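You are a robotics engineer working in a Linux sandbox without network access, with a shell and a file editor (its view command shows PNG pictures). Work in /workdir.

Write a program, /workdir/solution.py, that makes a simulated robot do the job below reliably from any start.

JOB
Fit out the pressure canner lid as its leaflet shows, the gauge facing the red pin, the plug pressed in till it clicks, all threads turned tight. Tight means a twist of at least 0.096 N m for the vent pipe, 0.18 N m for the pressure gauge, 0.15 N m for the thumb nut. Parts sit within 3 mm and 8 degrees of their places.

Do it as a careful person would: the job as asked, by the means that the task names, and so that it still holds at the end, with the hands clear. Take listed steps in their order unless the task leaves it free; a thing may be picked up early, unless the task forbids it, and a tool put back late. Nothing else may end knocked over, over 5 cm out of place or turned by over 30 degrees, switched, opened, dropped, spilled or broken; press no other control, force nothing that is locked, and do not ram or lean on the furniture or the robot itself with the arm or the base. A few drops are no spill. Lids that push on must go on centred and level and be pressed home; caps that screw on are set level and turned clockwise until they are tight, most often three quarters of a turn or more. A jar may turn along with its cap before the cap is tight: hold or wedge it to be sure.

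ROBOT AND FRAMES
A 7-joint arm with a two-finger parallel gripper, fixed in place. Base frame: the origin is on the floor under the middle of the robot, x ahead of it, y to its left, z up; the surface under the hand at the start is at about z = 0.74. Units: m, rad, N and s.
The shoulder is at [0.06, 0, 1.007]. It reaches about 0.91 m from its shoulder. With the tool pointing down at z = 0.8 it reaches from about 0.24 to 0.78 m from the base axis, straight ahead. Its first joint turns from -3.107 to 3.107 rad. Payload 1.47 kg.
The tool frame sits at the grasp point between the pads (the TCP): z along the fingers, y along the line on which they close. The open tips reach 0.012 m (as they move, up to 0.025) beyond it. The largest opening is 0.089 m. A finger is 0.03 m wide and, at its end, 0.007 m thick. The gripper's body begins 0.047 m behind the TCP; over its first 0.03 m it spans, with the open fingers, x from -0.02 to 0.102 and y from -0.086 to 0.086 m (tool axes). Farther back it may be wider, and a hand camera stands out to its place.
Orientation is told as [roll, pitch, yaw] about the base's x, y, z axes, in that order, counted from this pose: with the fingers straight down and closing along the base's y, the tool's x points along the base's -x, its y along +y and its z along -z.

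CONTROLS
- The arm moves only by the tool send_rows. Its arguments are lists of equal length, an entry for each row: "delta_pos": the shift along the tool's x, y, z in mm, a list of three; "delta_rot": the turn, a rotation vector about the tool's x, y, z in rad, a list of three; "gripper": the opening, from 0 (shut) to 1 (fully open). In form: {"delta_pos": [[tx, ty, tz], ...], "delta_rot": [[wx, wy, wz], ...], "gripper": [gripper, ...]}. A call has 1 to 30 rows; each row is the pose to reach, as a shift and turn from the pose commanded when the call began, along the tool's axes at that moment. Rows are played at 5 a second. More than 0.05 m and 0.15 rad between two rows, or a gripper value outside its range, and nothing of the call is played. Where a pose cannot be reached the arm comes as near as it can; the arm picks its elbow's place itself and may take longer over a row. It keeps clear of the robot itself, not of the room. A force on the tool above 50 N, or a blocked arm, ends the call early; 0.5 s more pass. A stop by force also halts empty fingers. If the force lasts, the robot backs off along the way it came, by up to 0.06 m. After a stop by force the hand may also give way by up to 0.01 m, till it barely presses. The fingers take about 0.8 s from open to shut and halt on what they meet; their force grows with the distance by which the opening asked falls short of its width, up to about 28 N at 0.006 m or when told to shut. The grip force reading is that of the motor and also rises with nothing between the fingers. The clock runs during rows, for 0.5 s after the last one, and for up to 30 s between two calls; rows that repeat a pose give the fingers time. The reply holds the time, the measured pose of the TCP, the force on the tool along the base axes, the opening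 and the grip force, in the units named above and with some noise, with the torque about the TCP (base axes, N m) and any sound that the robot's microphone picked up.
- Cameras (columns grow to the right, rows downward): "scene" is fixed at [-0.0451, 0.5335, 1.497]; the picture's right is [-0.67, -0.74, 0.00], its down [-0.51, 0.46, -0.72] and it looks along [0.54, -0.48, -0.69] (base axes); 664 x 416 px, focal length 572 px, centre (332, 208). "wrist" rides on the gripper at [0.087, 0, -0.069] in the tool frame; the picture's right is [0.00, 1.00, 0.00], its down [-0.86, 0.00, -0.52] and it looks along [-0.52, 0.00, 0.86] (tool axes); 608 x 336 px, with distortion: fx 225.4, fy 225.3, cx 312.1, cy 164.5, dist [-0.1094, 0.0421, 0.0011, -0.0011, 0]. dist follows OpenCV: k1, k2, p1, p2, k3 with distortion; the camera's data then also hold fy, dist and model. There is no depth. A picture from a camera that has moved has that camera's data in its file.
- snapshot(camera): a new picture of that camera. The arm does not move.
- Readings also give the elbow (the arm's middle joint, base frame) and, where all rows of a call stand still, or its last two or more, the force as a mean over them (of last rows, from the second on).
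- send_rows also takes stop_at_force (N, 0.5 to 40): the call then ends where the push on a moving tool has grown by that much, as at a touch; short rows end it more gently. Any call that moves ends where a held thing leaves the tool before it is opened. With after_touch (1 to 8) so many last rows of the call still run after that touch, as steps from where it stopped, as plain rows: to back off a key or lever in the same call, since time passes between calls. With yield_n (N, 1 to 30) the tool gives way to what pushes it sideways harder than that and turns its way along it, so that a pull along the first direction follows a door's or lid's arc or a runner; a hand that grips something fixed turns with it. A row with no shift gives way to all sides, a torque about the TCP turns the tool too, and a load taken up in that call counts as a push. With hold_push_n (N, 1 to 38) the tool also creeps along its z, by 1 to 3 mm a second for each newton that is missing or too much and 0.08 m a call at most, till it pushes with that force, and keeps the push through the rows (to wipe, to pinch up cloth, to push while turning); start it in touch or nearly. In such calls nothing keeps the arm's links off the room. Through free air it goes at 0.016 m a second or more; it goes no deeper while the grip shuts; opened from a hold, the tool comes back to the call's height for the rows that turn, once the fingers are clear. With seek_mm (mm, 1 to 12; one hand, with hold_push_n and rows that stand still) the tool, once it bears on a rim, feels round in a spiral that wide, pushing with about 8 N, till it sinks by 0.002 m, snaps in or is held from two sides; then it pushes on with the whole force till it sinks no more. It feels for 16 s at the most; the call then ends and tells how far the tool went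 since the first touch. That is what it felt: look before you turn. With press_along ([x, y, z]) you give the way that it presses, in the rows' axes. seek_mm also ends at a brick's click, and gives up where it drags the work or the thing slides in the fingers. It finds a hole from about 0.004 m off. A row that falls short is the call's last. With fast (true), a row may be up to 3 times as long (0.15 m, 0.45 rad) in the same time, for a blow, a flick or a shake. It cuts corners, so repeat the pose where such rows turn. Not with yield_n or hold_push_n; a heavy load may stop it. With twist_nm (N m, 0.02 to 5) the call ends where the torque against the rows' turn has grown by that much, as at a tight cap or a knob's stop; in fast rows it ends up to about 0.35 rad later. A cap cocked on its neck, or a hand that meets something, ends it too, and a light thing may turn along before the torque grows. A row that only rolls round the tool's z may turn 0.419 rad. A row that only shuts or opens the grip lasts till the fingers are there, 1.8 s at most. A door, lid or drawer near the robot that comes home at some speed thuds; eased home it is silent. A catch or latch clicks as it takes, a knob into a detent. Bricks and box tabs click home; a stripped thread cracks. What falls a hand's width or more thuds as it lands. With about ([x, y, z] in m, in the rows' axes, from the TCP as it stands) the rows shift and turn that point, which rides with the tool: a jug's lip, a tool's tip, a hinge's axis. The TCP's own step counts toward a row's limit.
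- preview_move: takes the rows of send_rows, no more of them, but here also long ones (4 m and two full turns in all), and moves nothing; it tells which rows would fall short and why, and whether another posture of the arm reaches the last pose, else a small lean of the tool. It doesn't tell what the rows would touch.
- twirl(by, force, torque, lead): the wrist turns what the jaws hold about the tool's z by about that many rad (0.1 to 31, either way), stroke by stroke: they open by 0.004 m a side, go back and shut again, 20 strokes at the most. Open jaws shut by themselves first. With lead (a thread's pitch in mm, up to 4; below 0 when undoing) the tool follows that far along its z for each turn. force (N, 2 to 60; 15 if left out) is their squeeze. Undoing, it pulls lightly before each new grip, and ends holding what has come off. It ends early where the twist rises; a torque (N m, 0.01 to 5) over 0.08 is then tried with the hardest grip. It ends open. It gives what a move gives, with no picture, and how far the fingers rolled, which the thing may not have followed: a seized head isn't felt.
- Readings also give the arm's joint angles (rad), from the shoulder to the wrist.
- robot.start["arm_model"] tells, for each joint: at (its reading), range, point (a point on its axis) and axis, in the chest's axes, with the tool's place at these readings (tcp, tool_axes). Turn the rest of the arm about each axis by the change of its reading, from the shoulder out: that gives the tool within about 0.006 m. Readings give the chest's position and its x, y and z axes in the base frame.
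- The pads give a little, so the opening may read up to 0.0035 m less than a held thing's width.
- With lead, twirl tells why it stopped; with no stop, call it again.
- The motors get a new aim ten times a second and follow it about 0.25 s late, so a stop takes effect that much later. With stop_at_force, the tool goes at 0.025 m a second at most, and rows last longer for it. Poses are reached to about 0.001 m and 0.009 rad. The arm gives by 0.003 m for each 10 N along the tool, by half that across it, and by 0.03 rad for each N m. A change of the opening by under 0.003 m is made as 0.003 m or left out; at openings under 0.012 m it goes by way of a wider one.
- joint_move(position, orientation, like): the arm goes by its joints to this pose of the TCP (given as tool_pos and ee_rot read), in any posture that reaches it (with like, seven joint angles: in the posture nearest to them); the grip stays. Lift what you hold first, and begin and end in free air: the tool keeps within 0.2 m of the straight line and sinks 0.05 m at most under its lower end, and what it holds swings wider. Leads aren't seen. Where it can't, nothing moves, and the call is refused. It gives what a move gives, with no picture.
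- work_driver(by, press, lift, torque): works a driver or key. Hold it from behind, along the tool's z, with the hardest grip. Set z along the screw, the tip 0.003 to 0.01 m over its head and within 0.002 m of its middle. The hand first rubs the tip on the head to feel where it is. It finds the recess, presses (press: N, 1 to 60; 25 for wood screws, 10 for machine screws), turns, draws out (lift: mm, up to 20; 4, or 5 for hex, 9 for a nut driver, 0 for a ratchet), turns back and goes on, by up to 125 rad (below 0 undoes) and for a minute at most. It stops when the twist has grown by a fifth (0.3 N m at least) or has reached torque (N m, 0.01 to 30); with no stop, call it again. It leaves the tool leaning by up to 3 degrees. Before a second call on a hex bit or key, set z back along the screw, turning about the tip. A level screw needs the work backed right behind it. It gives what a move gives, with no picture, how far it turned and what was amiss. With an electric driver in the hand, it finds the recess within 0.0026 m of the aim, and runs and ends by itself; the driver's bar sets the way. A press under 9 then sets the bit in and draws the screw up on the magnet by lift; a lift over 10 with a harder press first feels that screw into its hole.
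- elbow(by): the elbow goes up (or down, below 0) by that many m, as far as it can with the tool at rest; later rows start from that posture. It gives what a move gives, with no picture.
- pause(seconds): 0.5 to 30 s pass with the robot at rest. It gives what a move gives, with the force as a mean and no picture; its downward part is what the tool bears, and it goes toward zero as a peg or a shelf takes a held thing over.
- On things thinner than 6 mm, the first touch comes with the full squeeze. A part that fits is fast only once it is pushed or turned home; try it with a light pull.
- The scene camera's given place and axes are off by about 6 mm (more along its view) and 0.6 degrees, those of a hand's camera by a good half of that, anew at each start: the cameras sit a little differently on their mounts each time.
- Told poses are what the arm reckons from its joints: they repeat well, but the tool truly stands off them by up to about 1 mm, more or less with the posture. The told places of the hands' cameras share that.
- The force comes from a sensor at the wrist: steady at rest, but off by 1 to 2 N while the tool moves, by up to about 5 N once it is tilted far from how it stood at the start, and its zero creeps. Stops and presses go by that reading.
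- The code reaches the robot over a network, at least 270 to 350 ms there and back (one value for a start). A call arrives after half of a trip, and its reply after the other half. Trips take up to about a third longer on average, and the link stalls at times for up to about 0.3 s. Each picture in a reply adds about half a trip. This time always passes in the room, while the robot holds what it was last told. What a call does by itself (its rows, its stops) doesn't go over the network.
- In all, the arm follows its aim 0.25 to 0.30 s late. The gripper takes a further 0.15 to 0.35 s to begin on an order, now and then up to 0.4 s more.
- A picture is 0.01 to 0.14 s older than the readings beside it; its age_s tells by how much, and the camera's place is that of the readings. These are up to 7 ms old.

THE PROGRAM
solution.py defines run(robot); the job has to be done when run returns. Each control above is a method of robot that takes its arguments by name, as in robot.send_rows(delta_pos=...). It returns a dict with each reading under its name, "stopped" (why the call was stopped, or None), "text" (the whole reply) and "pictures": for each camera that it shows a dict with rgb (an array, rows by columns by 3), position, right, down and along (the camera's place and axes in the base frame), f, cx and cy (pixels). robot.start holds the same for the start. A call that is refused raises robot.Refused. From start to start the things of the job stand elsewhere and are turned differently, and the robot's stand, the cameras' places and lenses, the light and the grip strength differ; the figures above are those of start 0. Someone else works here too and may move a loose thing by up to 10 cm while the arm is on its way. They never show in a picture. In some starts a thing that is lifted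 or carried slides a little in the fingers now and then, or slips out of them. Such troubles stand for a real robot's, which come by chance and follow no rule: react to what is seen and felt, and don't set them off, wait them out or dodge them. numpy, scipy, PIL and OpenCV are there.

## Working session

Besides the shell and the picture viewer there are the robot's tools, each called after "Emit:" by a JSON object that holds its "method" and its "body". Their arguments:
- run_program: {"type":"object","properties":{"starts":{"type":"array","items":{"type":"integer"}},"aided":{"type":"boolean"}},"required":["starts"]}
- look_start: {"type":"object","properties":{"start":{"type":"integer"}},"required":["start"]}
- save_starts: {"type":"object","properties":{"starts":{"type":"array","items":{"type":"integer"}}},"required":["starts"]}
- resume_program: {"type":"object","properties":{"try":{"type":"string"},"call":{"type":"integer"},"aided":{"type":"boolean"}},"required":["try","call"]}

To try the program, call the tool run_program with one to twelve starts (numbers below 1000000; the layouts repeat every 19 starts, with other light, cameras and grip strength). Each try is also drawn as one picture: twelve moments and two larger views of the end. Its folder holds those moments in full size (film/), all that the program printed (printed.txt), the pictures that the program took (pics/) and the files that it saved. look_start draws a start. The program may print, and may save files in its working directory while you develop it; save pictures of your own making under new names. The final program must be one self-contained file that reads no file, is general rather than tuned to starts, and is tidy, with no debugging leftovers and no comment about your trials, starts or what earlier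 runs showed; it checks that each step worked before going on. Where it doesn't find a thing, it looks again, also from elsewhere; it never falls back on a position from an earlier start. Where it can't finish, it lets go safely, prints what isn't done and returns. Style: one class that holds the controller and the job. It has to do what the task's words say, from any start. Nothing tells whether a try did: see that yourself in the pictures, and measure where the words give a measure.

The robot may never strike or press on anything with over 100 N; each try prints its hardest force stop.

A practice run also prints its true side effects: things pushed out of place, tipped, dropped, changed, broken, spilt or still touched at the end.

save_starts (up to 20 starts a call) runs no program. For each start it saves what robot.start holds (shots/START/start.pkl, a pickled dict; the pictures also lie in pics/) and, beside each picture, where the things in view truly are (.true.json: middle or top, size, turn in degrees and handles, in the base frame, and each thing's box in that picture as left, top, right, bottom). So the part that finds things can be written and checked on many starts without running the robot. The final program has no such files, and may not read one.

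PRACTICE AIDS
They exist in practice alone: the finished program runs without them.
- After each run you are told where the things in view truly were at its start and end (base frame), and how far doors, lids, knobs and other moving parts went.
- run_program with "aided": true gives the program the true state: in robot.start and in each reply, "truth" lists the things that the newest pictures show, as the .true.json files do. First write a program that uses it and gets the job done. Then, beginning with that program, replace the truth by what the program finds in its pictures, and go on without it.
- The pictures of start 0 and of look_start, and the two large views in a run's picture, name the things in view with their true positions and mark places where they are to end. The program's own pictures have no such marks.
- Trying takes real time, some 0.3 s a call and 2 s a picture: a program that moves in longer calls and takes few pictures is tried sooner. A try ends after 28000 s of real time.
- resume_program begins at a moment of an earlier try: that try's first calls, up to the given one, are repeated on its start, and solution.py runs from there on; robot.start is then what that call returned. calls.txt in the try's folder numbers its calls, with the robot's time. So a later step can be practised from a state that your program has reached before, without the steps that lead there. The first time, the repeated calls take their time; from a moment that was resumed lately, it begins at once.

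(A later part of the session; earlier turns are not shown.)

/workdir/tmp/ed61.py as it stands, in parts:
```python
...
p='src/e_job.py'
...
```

View /workdir/tmp/end0.png

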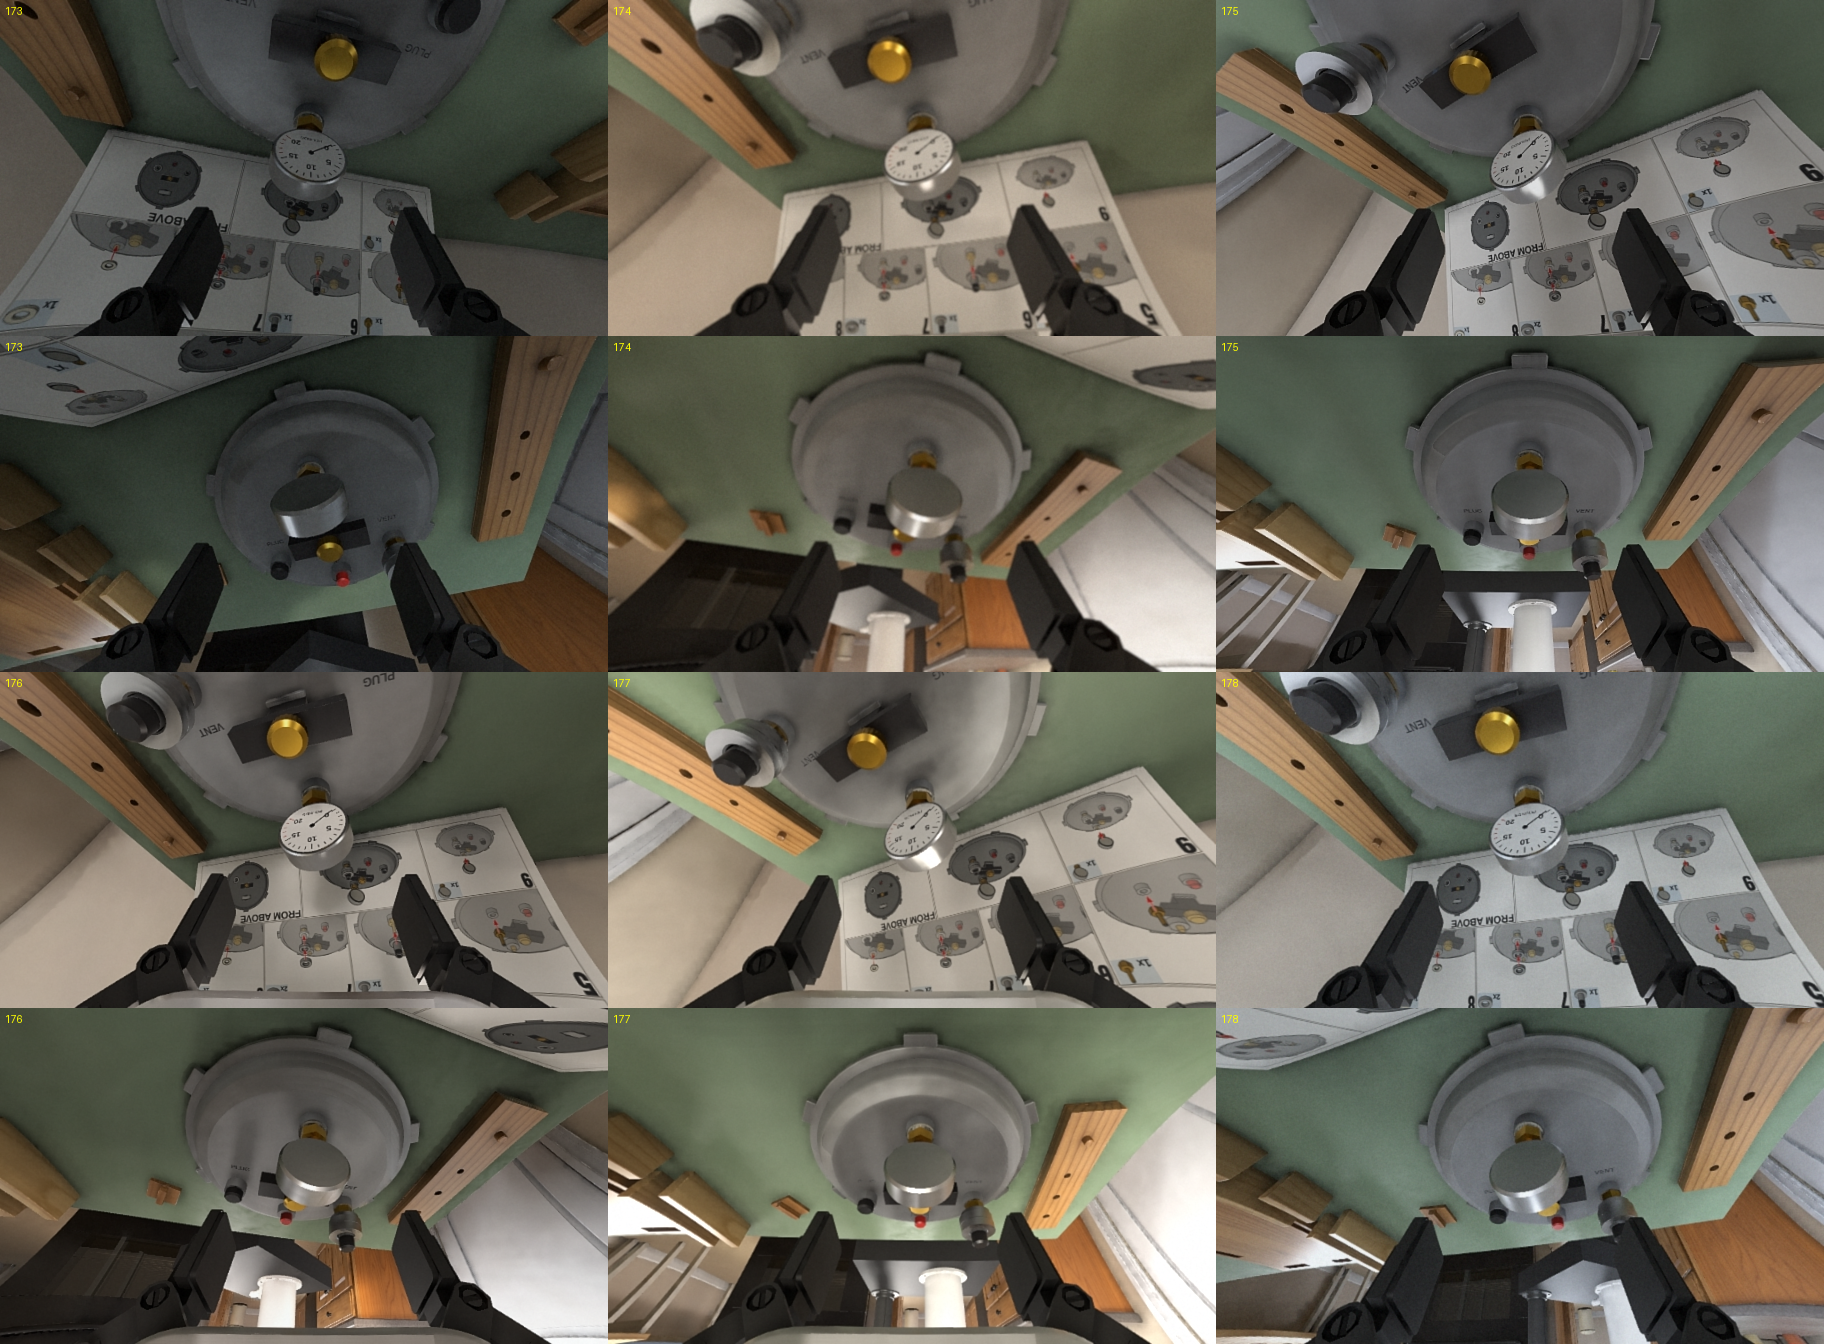

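View /workdir/tmp/end1.png

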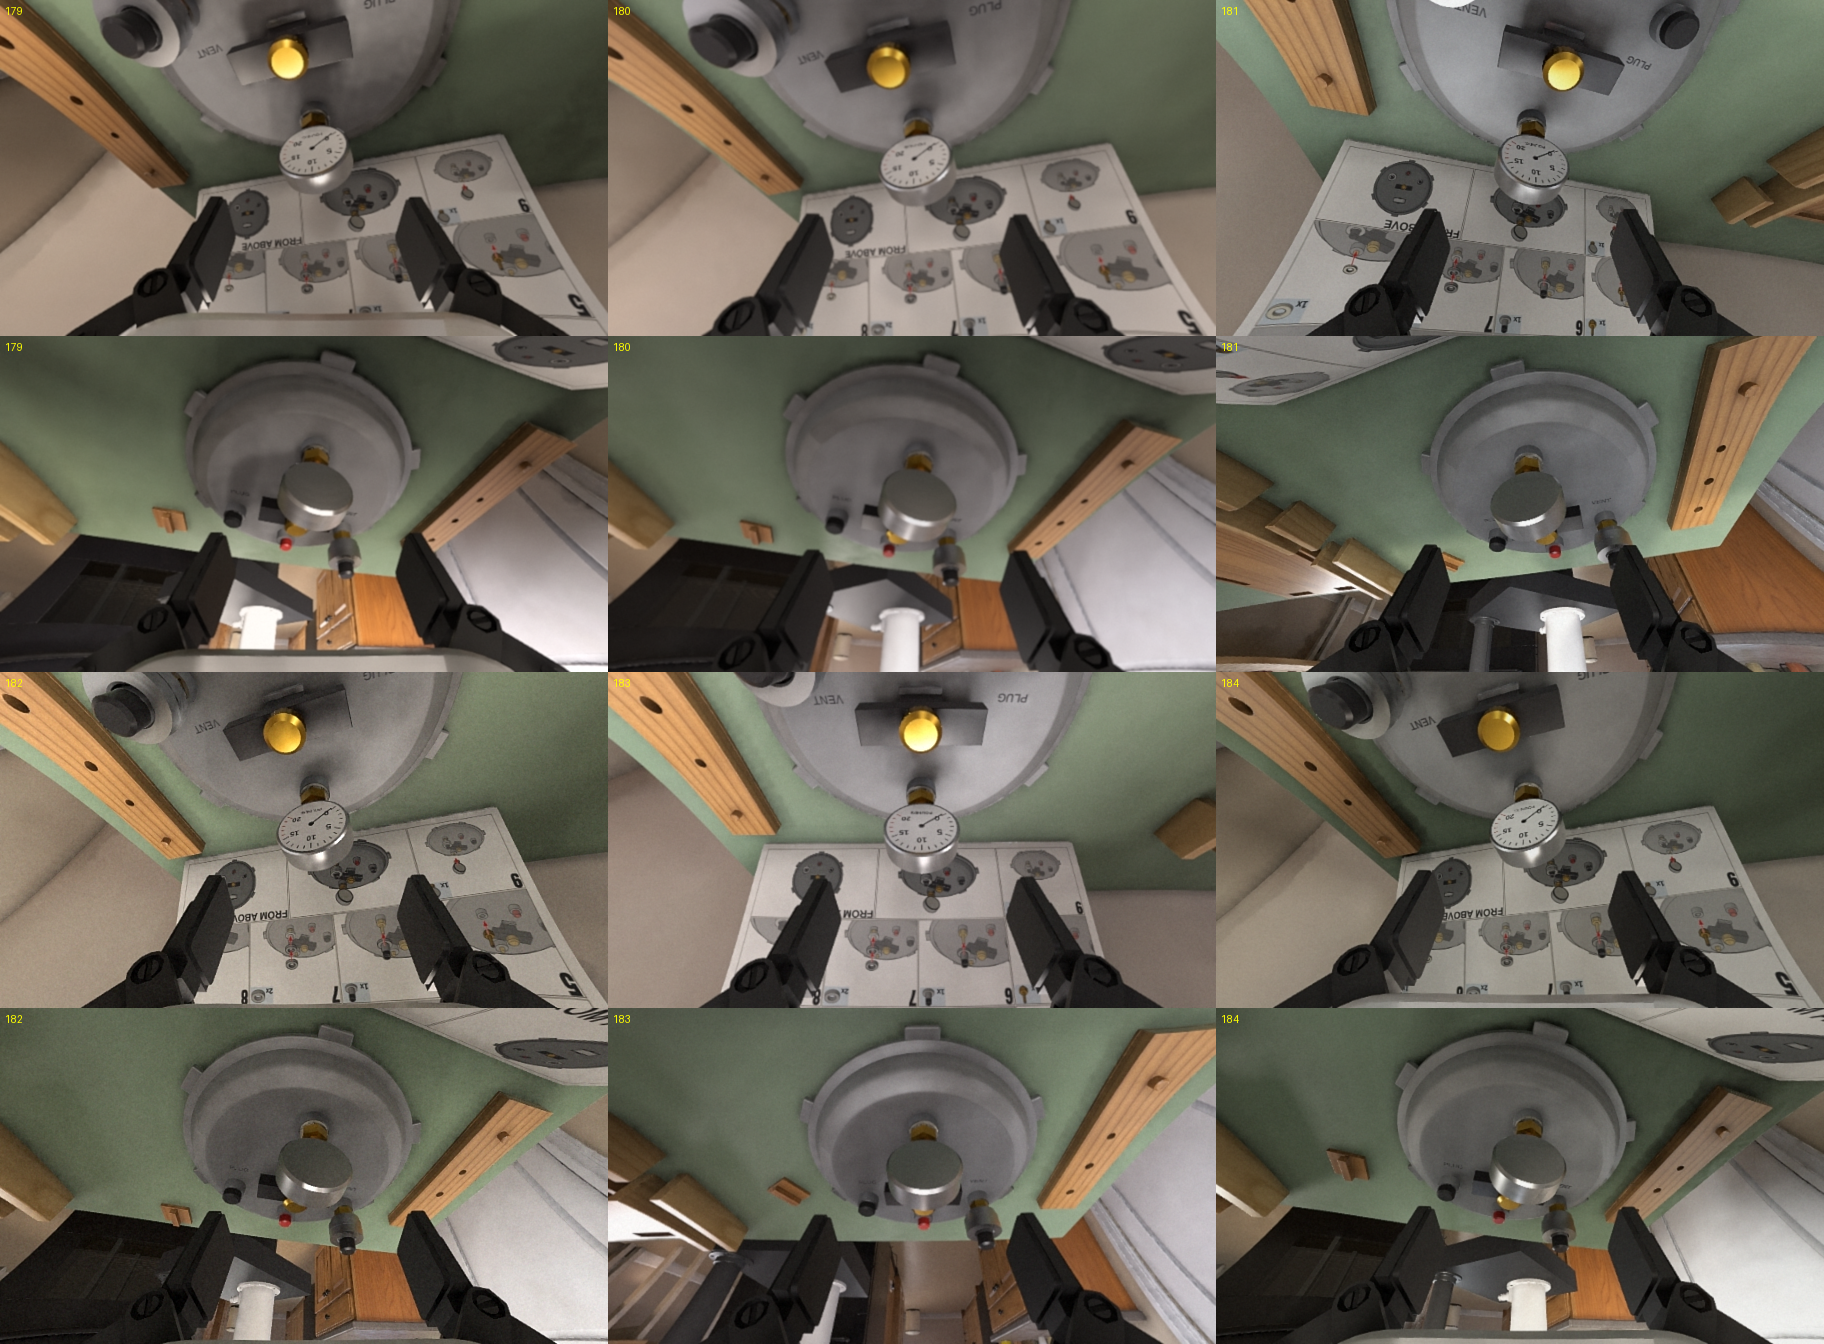

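```bash
cd /workdir && python3 - <<'EOF'
from PIL import Image, ImageDraw, ImageOps
import glob
runs=sorted(glob.glob('runs/054_start*')+glob.glob('runs/063_start*'))
W=Image.new('RGB',(300*6,300*2))
for i,r in enumerate(runs):
    pics=sorted(glob.glob(r+'/pics/*_wrist.png'),key=lambda p:int(p.split('/')[-1].split('_')[0]))
    im=Image.open(pics[-2]).convert('RGB').crop((280,92,345,157)).resize((300,300),Image.BICUBIC)
    im=ImageOps.autocontrast(im,preserve_tone=True); ImageDraw.Draw(im).text((5,5),r[-3:],fill=(255,255,0))
    W.paste(im,(300*(i%6),300*(i//6)))
W.save('tmp/washers.png')
EOF
sed -n 1,330p solution.py
```

```text
"""Fits out a pressure canner lid: handle, thumb nut, plug, lock pin, vent pipe, weights, washer, gauge.

Poses are 4 x 4 matrices in the base frame. A part's own frame has its origin in the middle of its
underside and z along its axis, as it stands on the finished lid.
"""
import contextlib
import functools
import itertools
from types import SimpleNamespace

import cv2
import numpy as np
from scipy.ndimage import distance_transform_edt, maximum_filter, minimum_filter
from scipy.spatial import cKDTree
from scipy.spatial.transform import Rotation

MM = 0.001
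UP = np.array([0.0, 0.0, 1.0])
TABLE_TOP = 0.74


# ---------------------------------------------------------------- poses

def shift(x=0.0, y=0.0, z=0.0):
    pose = np.eye(4)
    pose[:3, 3] = x, y, z
    return pose


def turn(x=0.0, y=0.0, z=0.0):
    """The pose that turns by a rotation vector."""
    pose = np.eye(4)
    pose[:3, :3] = cv2.Rodrigues(np.array([x, y, z], float))[0]
    return pose


def inverse(pose):
    back = np.eye(4)
    back[:3, :3] = pose[:3, :3].T
    back[:3, 3] = -pose[:3, 3] @ pose[:3, :3]
    return back


def apply(pose, points):
    return np.asarray(points) @ pose[:3, :3].T + pose[:3, 3]


def rotation_vector(pose):
    return Rotation.from_matrix(pose[:3, :3]).as_rotvec()


def unit(vectors):
    return vectors / (np.linalg.norm(vectors, axis=-1, keepdims=True) + 1e-12)


def wrap(angle, period=2 * np.pi):
    return (angle + period / 2) % period - period / 2


def bearing(vector):
    return np.arctan2(vector[1], vector[0])


def alike(first, second, distance, cosine, axes=(0, 1, 2)):
    """Whether two poses are this near each other, and these axes of theirs this nearly parallel."""
    return np.linalg.norm((first - second)[:3, 3]) < distance and (first * second)[:3, axes].sum(0).min() > cosine


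def tool_pose(point, azimuth, tilt=0.0):
    """The hand pointing down with its camera toward the azimuth; a positive tilt raises the camera."""
    return shift(*point) @ turn(z=azimuth) @ turn(y=-tilt) @ turn(x=np.pi)


# ---------------------------------------------------------------- shapes, as convex solids (sizes in mm)

TABLE, WOOD, BRASS, RED, BLACK, GREY, GLOSS, ANY, STEEL = range(9)


def solid(lower, upper, colour, place):
    """The solid between two outlines, as its corners and the planes of its faces."""
    lower, upper = (apply(place, np.array(rim, float) * MM) for rim in (lower, upper))
    axis = place[:3, 2]
    walls = unit(np.cross(np.roll(lower, -1, 0) - lower, upper - lower))
    offsets = np.r_[(walls * lower).sum(1), -axis @ lower[0], axis @ upper[0]]
    return SimpleNamespace(lower=lower, upper=upper, normals=np.vstack([walls, -axis, axis]), offsets=offsets, colour=colour)


def drum(radius, bottom, top, colour, upper=None, corners=28, at=(0, 0), place=np.eye(4)):
    angles = np.arange(corners) * 2 * np.pi / corners
    rims = [np.c_[at[0] + r * np.cos(angles), at[1] + r * np.sin(angles), np.full(corners, z)]
            for r, z in ((radius, bottom), (upper or radius, top))]
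    return solid(*rims, colour, place)


def block(length, width, bottom, top, colour, at=(0, 0), place=np.eye(4)):
    rim = np.array([[1, 1], [-1, 1], [-1, -1], [1, -1]]) * [length / 2, width / 2] + at
    return solid(np.c_[rim, [bottom] * 4], np.c_[rim, [top] * 4], colour, place)


def mouth(radius, height, colour=BLACK, at=(0, 0)):
    """The opening of a bore, drawn on the face that it lies in."""
    return drum(radius, height - 0.03, height + 0.03, colour, at=at)


PLUG_AT, VENT_AT, LOCK_AT, GAUGE_AT = (-38, 65.8), (-38, -65.8), (-70, 0), (66, 0)
DIAL = shift(z=43 * MM) @ turn(y=np.pi / 2)
SHAPES = {
    "lid": [drum(129.3, 0, 9.5, GREY, corners=60), drum(121.3, 9.5, 25.7, GREY, upper=112.8, corners=48),
            drum(112.8, 25.7, 34, GREY, upper=98, corners=48),
            *[block(16, 26, 0, 7.7, GREY, at=(131, 0), place=turn(z=k * np.pi / 3)) for k in range(6)],
            *[drum(12, 34, 45.5, GREY, corners=16, at=at) for at in (PLUG_AT, VENT_AT, LOCK_AT, GAUGE_AT)],
            mouth(4.85, 45.5, at=PLUG_AT), mouth(5.1, 45.5, at=VENT_AT), mouth(4, 45.5, at=LOCK_AT),
            drum(4.7, 45.5, 55, BRASS, at=GAUGE_AT), drum(3, 34, 72, GREY, corners=12),
            *[block(3, 28, 34, 38, GREY, at=(side * 13.5, 0)) for side in (-1, 1)]],
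    "leaflet": [block(2, 420, 0, 312, GREY, place=turn(y=0.39)), block(140, 420, 0, 1.5, GREY, at=(70, 0))],
    "board": [block(230, 56, 0, 18, WOOD), drum(4.6, 18, 27, WOOD, corners=12, at=(80, 0))],
    "rest": [block(44, 44, 0, 5, WOOD), block(42, 10, 5, 15, WOOD)],
    "handle": [block(21.5, 26, 0, 18.5, GLOSS), block(21.5, 75, 18.5, 32, GLOSS)],
    "nut": [drum(12, 0, 9.7, BRASS), drum(12, 9.7, 13.2, BRASS, upper=9.3)],
    "plug": [drum(3.8, 0, 9.5, BLACK), drum(10, 9.5, 17.5, BLACK), drum(10, 17.5, 19, BLACK, upper=8.5)],
    "pin": [drum(3.3, 0, 11.5, STEEL), drum(7.5, 11.5, 21, RED), drum(7.5, 21, 22, RED, upper=6.5)],
    "vent pipe": [drum(3.6, 0, 6.5, BRASS), drum(11, 6.5, 16.7, BRASS, corners=6), drum(3.4, 16.7, 41.7, BRASS)],
    "regulator": [drum(17, 0, 6.2, STEEL), drum(8.7, 6.2, 26.4, STEEL),
                  drum(8.8, 26.4, 38.2, BLACK), drum(8.8, 38.2, 40, BLACK, upper=7.5)],
    "ring": [drum(19, 0, 9, STEEL), mouth(9.8, 9, ANY), mouth(9.8, 0, ANY)],
    "washer": [drum(7, 0, 1.3, GREY), drum(12.2, 1.3, 3, GREY), mouth(5.4, 3, ANY)],
    "gauge": [drum(11.4, 0, 11, BRASS, corners=6), drum(5.8, 11, 18, BRASS),
              drum(26, -8.8, 10, STEEL, corners=40, place=DIAL), drum(24.5, -10, -8.8, STEEL, upper=26, corners=40, place=DIAL)],
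}


def kind_of(name):
    return "ring" if name.endswith("ring") else name


def cast(solids, eye, targets, up=UP):
    """For the rays from the eye through the targets: how far they get (1 at the target), and the colour met.

    Polished steel looks grey where it mirrors the ceiling, and can have any colour elsewhere.
    """
    rays = targets - eye
    depth, colour = np.full(len(rays), np.inf), np.full(len(rays), ANY)
    for body in solids:
        slope = body.normals @ rays.T + 1e-15
        reach = (body.offsets - body.normals @ eye)[:, None] / slope
        entries = np.where(slope < 0, reach, -np.inf)
        entry = entries.max(0)
        hit = (entry < np.where(slope < 0, np.inf, reach).min(0)) & (entry > 0) & (entry < depth)
        depth[hit], colour[hit] = entry[hit], body.colour
        if body.colour == STEEL:
            incoming, normals = unit(rays[hit]), body.normals[entries[:, hit].argmax(0)]
            mirrored = incoming - 2 * (incoming * normals).sum(1, keepdims=True) * normals
            colour[hit] = np.where(mirrored @ up > 0.1, GREY, ANY)
    return depth, colour


def strew(starts, ends, spacing):
    """Points along line segments, with each one's direction."""
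    counts = np.maximum(1, np.round(np.linalg.norm(ends - starts, axis=1) / spacing)).astype(int)
    which = np.repeat(np.arange(len(counts)), counts)
    share = (np.arange(len(which)) - (np.cumsum(counts) - counts)[which] + 0.5) / counts[which]
    return starts[which] + share[:, None] * (ends - starts)[which], unit(ends - starts)[which]


def outline(solids, pose, eye, spacing):
    """The edges seen from the eye: points, directions across them, and the colours behind and ahead."""
    eye, starts, ends = apply(inverse(pose), eye), [], []
    for body in solids:
        facing = body.normals[:-2] @ eye > body.offsets[:-2]
        seams = facing != np.roll(facing, 1)
        starts += [body.lower, body.upper, body.lower[seams]]
        ends += [np.roll(body.lower, -1, 0), np.roll(body.upper, -1, 0), body.upper[seams]]
    points, along = strew(np.vstack(starts), np.vstack(ends), spacing)
    seen = cast(solids, eye, points)[0] > 1 - 0.2 * MM / np.linalg.norm(points - eye, axis=1)
    points, across = points[seen], unit(np.cross(along[seen], points[seen] - eye))
    beside = np.vstack([points - 0.1 * MM * across, points + 0.1 * MM * across])
    behind, ahead = cast(solids, eye, beside, pose[2, :3])[1].reshape(2, -1)
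    return apply(pose, points), across @ pose[:3, :3].T, behind, ahead


def skin(solids, spacing):
    """Points spread over the surfaces of the solids."""
    rings = []
    for body in solids:
        levels = np.linspace(0, 1, int(np.linalg.norm(body.upper[0] - body.lower[0]) / spacing) + 2)
        rings += [body.lower + level * (body.upper - body.lower) for level in levels]
        for rim in (body.lower, body.upper):
            middle = rim.mean(0)
            rings += [middle + share * (rim - middle)
                      for share in np.linspace(0, 1, int(np.linalg.norm(rim[0] - middle) / spacing) + 2)]
    points = strew(np.vstack(rings), np.vstack([np.roll(ring, -1, 0) for ring in rings]), spacing / 2)[0]
    return points[np.unique(np.round(points / spacing), axis=0, return_index=True)[1]]


SKINS = {kind: skin(solids, {"lid": 5, "board": 4, "leaflet": 10}.get(kind, 2) * MM) for kind, solids in SHAPES.items()}
MIDDLES = {kind: (points.min(0) + points.max(0)) / 2 for kind, points in SKINS.items()}
RADII = {kind: np.linalg.norm(points - MIDDLES[kind], axis=1).max() for kind, points in SKINS.items()}


# ---------------------------------------------------------------- the arm and the hand

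FULL_OPENING = 0.0888
GIVE = 0.15 * MM
CAMERA_AT, CAMERA_AIM = np.array([0.087, 0, -0.069]), np.array([-0.52, 0, 0.854])


def read_arm(start):
    model, chest = start["arm_model"], shift(*start["chest position"])
    chest[:3, :3] = np.transpose(start["chest axes"])
    tool = shift(*model["tcp"])
    tool[:3, :3] = np.transpose(model["tool_axes"])
    return SimpleNamespace(joints=np.array(model["at"]), limits=np.array(model["range"]), tool=chest @ tool,
                           points=apply(chest, model["point"]), axes=unit(np.array(model["axis"])) @ chest[:3, :3].T)


def chain(arm, joints):
    """The tool's pose at these joint angles, and each joint's place and axis."""
    pose, points, axes = np.eye(4), [], []
    for point, axis, angle in zip(arm.points, arm.axes, joints - arm.joints):
        points.append(apply(pose, point))
        axes.append(pose[:3, :3] @ axis)
        link = turn(*axis * angle)
        link[:3, 3] = point - link[:3, :3] @ point
        pose = pose @ link
    return pose @ arm.tool, np.array(points), np.array(axes)


def solve(arm, goal, seed, spare=1.0):
    """Joint angles near the seed that reach the goal with some of the arm's range to spare, or None."""
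    joints = np.array(seed, float)
    for _ in range(40):
        pose, points, axes = chain(arm, joints)
        error = np.r_[goal[:3, 3] - pose[:3, 3], 0.3 * cv2.Rodrigues(goal[:3, :3] @ pose[:3, :3].T)[0].ravel()]
        if np.linalg.norm(error) < 0.3 * MM and abs(joints[2]) < 0.02:
            joints = wrap(joints)
            free = np.minimum(joints - arm.limits[:, 0], arm.limits[:, 1] - joints).min() > 0.1 + 0.15 * spare
            bent = np.linalg.norm(points[5] - points[1]) < 0.647 - 0.012 * spare and joints[5] > 0.1 + 0.15 * spare
            return joints if free and bent else None
        slopes = np.vstack([np.cross(axes, pose[:3, 3] - points).T, 0.3 * axes.T, np.eye(7)[2]])
        step = np.linalg.solve(slopes.T @ slopes + 2e-4 * np.eye(7), slopes.T @ np.r_[error, -joints[2]])
        joints += step * 0.5 / max(0.5, np.abs(step).max())
        joints[3] = max(joints[3], 0.45 + 0.1 * spare)
    return None


def postures(arm, goal):
    """The elbow-up postures that reach the goal, one for each way of bending the wrist."""
    azimuth = bearing(goal[:3, 3] - 0.2 * goal[:3, 2] - arm.points[0])
    roll = wrap(azimuth - bearing(goal[:3, 0]))
    side = np.sign(np.cross([np.cos(azimuth), np.sin(azimuth), 0], goal[:3, 2])[2])
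    twists = (0, 1.6 * side) if goal[2, 2] > -0.75 else (0,)
    found = [solve(arm, goal, [azimuth, 0.3, 0, 1.8, twist, 1.3, roll]) for twist in twists]
    return [joints for joints in found if joints is not None]


def tip_depth(width):
    """How far the fingertips reach beyond the TCP at this opening."""
    return np.sqrt(0.055 ** 2 - (width / 2 - 0.0089) ** 2) - 0.0301


@functools.cache
def hand_boxes(width, opening):
    """Lower and upper corners of boxes round the hand, whose fingers move between the width and the opening."""
    tip, inner, outer = tip_depth(width) / MM, width / 2 / MM, opening / 2 / MM
    fingers = [[(-15, inner, tip - 14), (15, outer + 8, tip)],
               [(-16, inner, tip - 40), (16, outer + 13, tip - 14)],
               [(-22, inner, tip - 110), (22, max(outer + 44, 66), tip - 40)]]
    fingers += [[(low[0], -high[1], low[2]), (high[0], -low[1], high[2])] for low, high in fingers]
    body = [[(-29, -54, -80), (29, 54, -43)], [(-58, -54, -150), (42, 54, -78)], [(-45, -45, -290), (45, 45, -150)],
            [(25, -25, -115), (85, 25, -78)], [(69, -25, -103), (107, 25, -65)]]
    return np.array(fingers + body) * MM


def box_corners(boxes):
    picks = np.indices((2, 2, 2)).reshape(3, -1).T
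    return boxes[:, picks, np.arange(3)].reshape(-1, 3)


def box_gap(boxes, points):
    """The distance from the boxes to the nearest of the points, up to 20 mm."""
    boxes, points, limit = boxes.astype(np.float32), points.T.astype(np.float32, order="C"), 0.02
    for axis in (1, 0, 2):
        points = points[:, (points[axis] > boxes[:, 0, axis].min() - limit) & (points[axis] < boxes[:, 1, axis].max() + limit)]
    squares = sum(np.maximum(np.maximum(boxes[:, :1, axis] - points[axis], points[axis] - boxes[:, 1:, axis]), 0) ** 2
                  for axis in range(3))
    return float(np.sqrt(squares.min(initial=limit ** 2)))


def clearance(tool, boxes, points):
    """How near the boxes, which ride with the tool, come to the table or to the points."""
    return min(apply(tool, box_corners(boxes))[:, 2].min() - TABLE_TOP, box_gap(boxes, apply(inverse(tool), points)))


def aloft(arm, pose, joints, height):
    """A pose and its posture raised to this height: straight and a little toward the robot, or else by the shoulder."""
    rise = height - pose[2, 3]
    if rise < MM:
        return pose, joints
    high = shift(*rise * UP - 0.5 * max(rise - 0.05, 0) * unit(pose[:3, 3] * [1, 1, 0])) @ pose
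    raised = solve(arm, high, joints)
    if raised is None:
        raised = joints - np.eye(7)[1] * rise / np.linalg.norm(pose[:2, 3])
        high = chain(arm, raised)[0]
    return high, raised


def finger_solids(tool, width):
    """What the hand hides from its own camera."""
    return [block(*(high - low)[:2], low[2], high[2], BLACK, at=(low + high)[:2] / 2, place=tool)
            for low, high in hand_boxes(width, width)[:6] / MM]


# ---------------------------------------------------------------- pictures

# For TABLE ... GREY: the usual log(red / green), log(blue / green) and log brightness against the table, and their spread.
TONES = np.array([[-0.11, -0.16, -0.1], [0.25, -0.33, 0], [0.22, -0.95, -0.1],
                  [0.9, -0.1, -0.2], [0, -0.03, -0.9], [0.01, -0.02, 0.25]], np.float32)
SPREADS = np.array([[0.025, 0.03, 0.4], [0.06, 0.11, 0.5], [0.11, 0.22, 0.5],
                    [0.22, 0.1, 0.5], [0.045, 0.06, 0.33], [0.03, 0.035, 0.38]], np.float32)
EDGE_SPACING = {"lid": 5, "board": 5, "leaflet": 8}


def logs_of(rgb):
    return np.log(cv2.GaussianBlur(rgb.astype(np.float32), (0, 0), 0.9) + 10)


def tones_of(logs):
    return np.dstack([logs[..., 0] - logs[..., 1], logs[..., 2] - logs[..., 1], logs.mean(2)])
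```

View /workdir/tmp/washers.png

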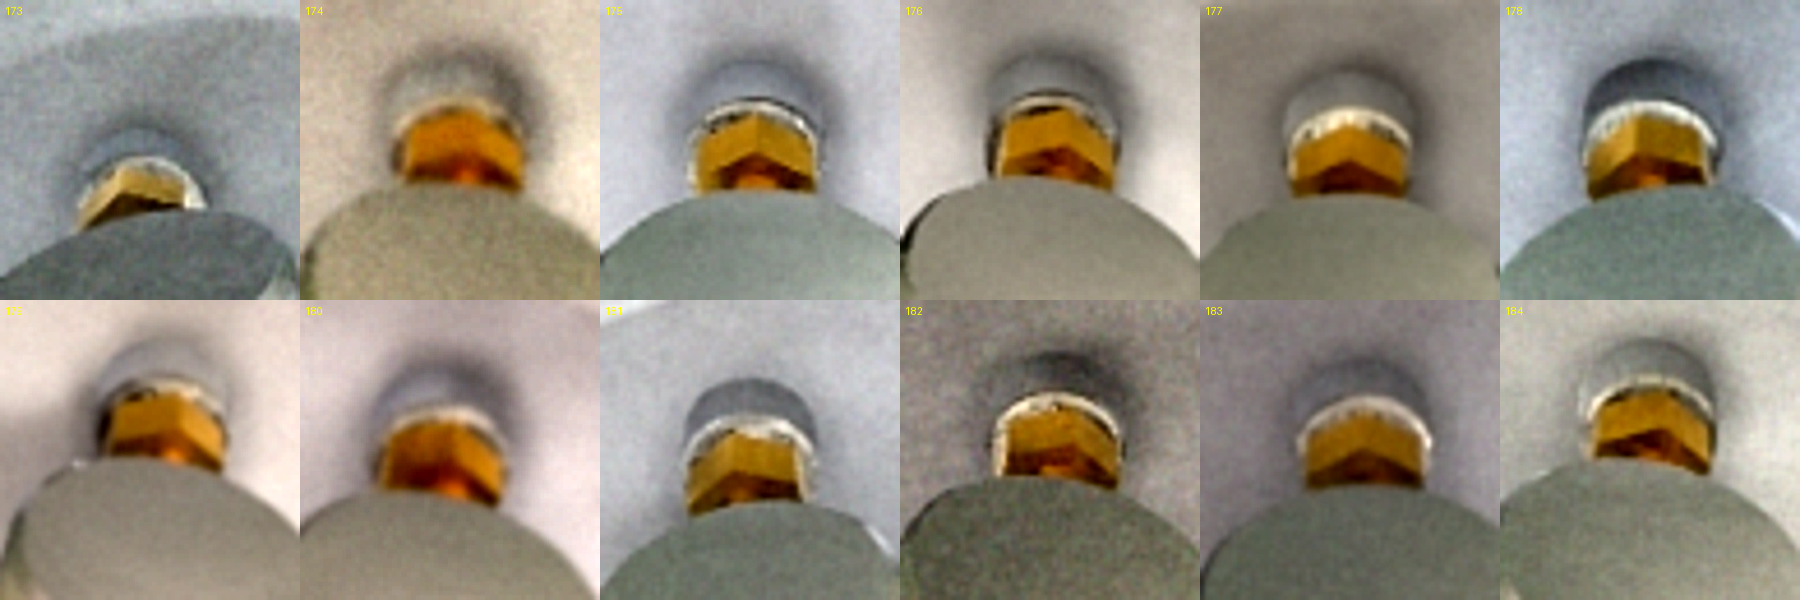

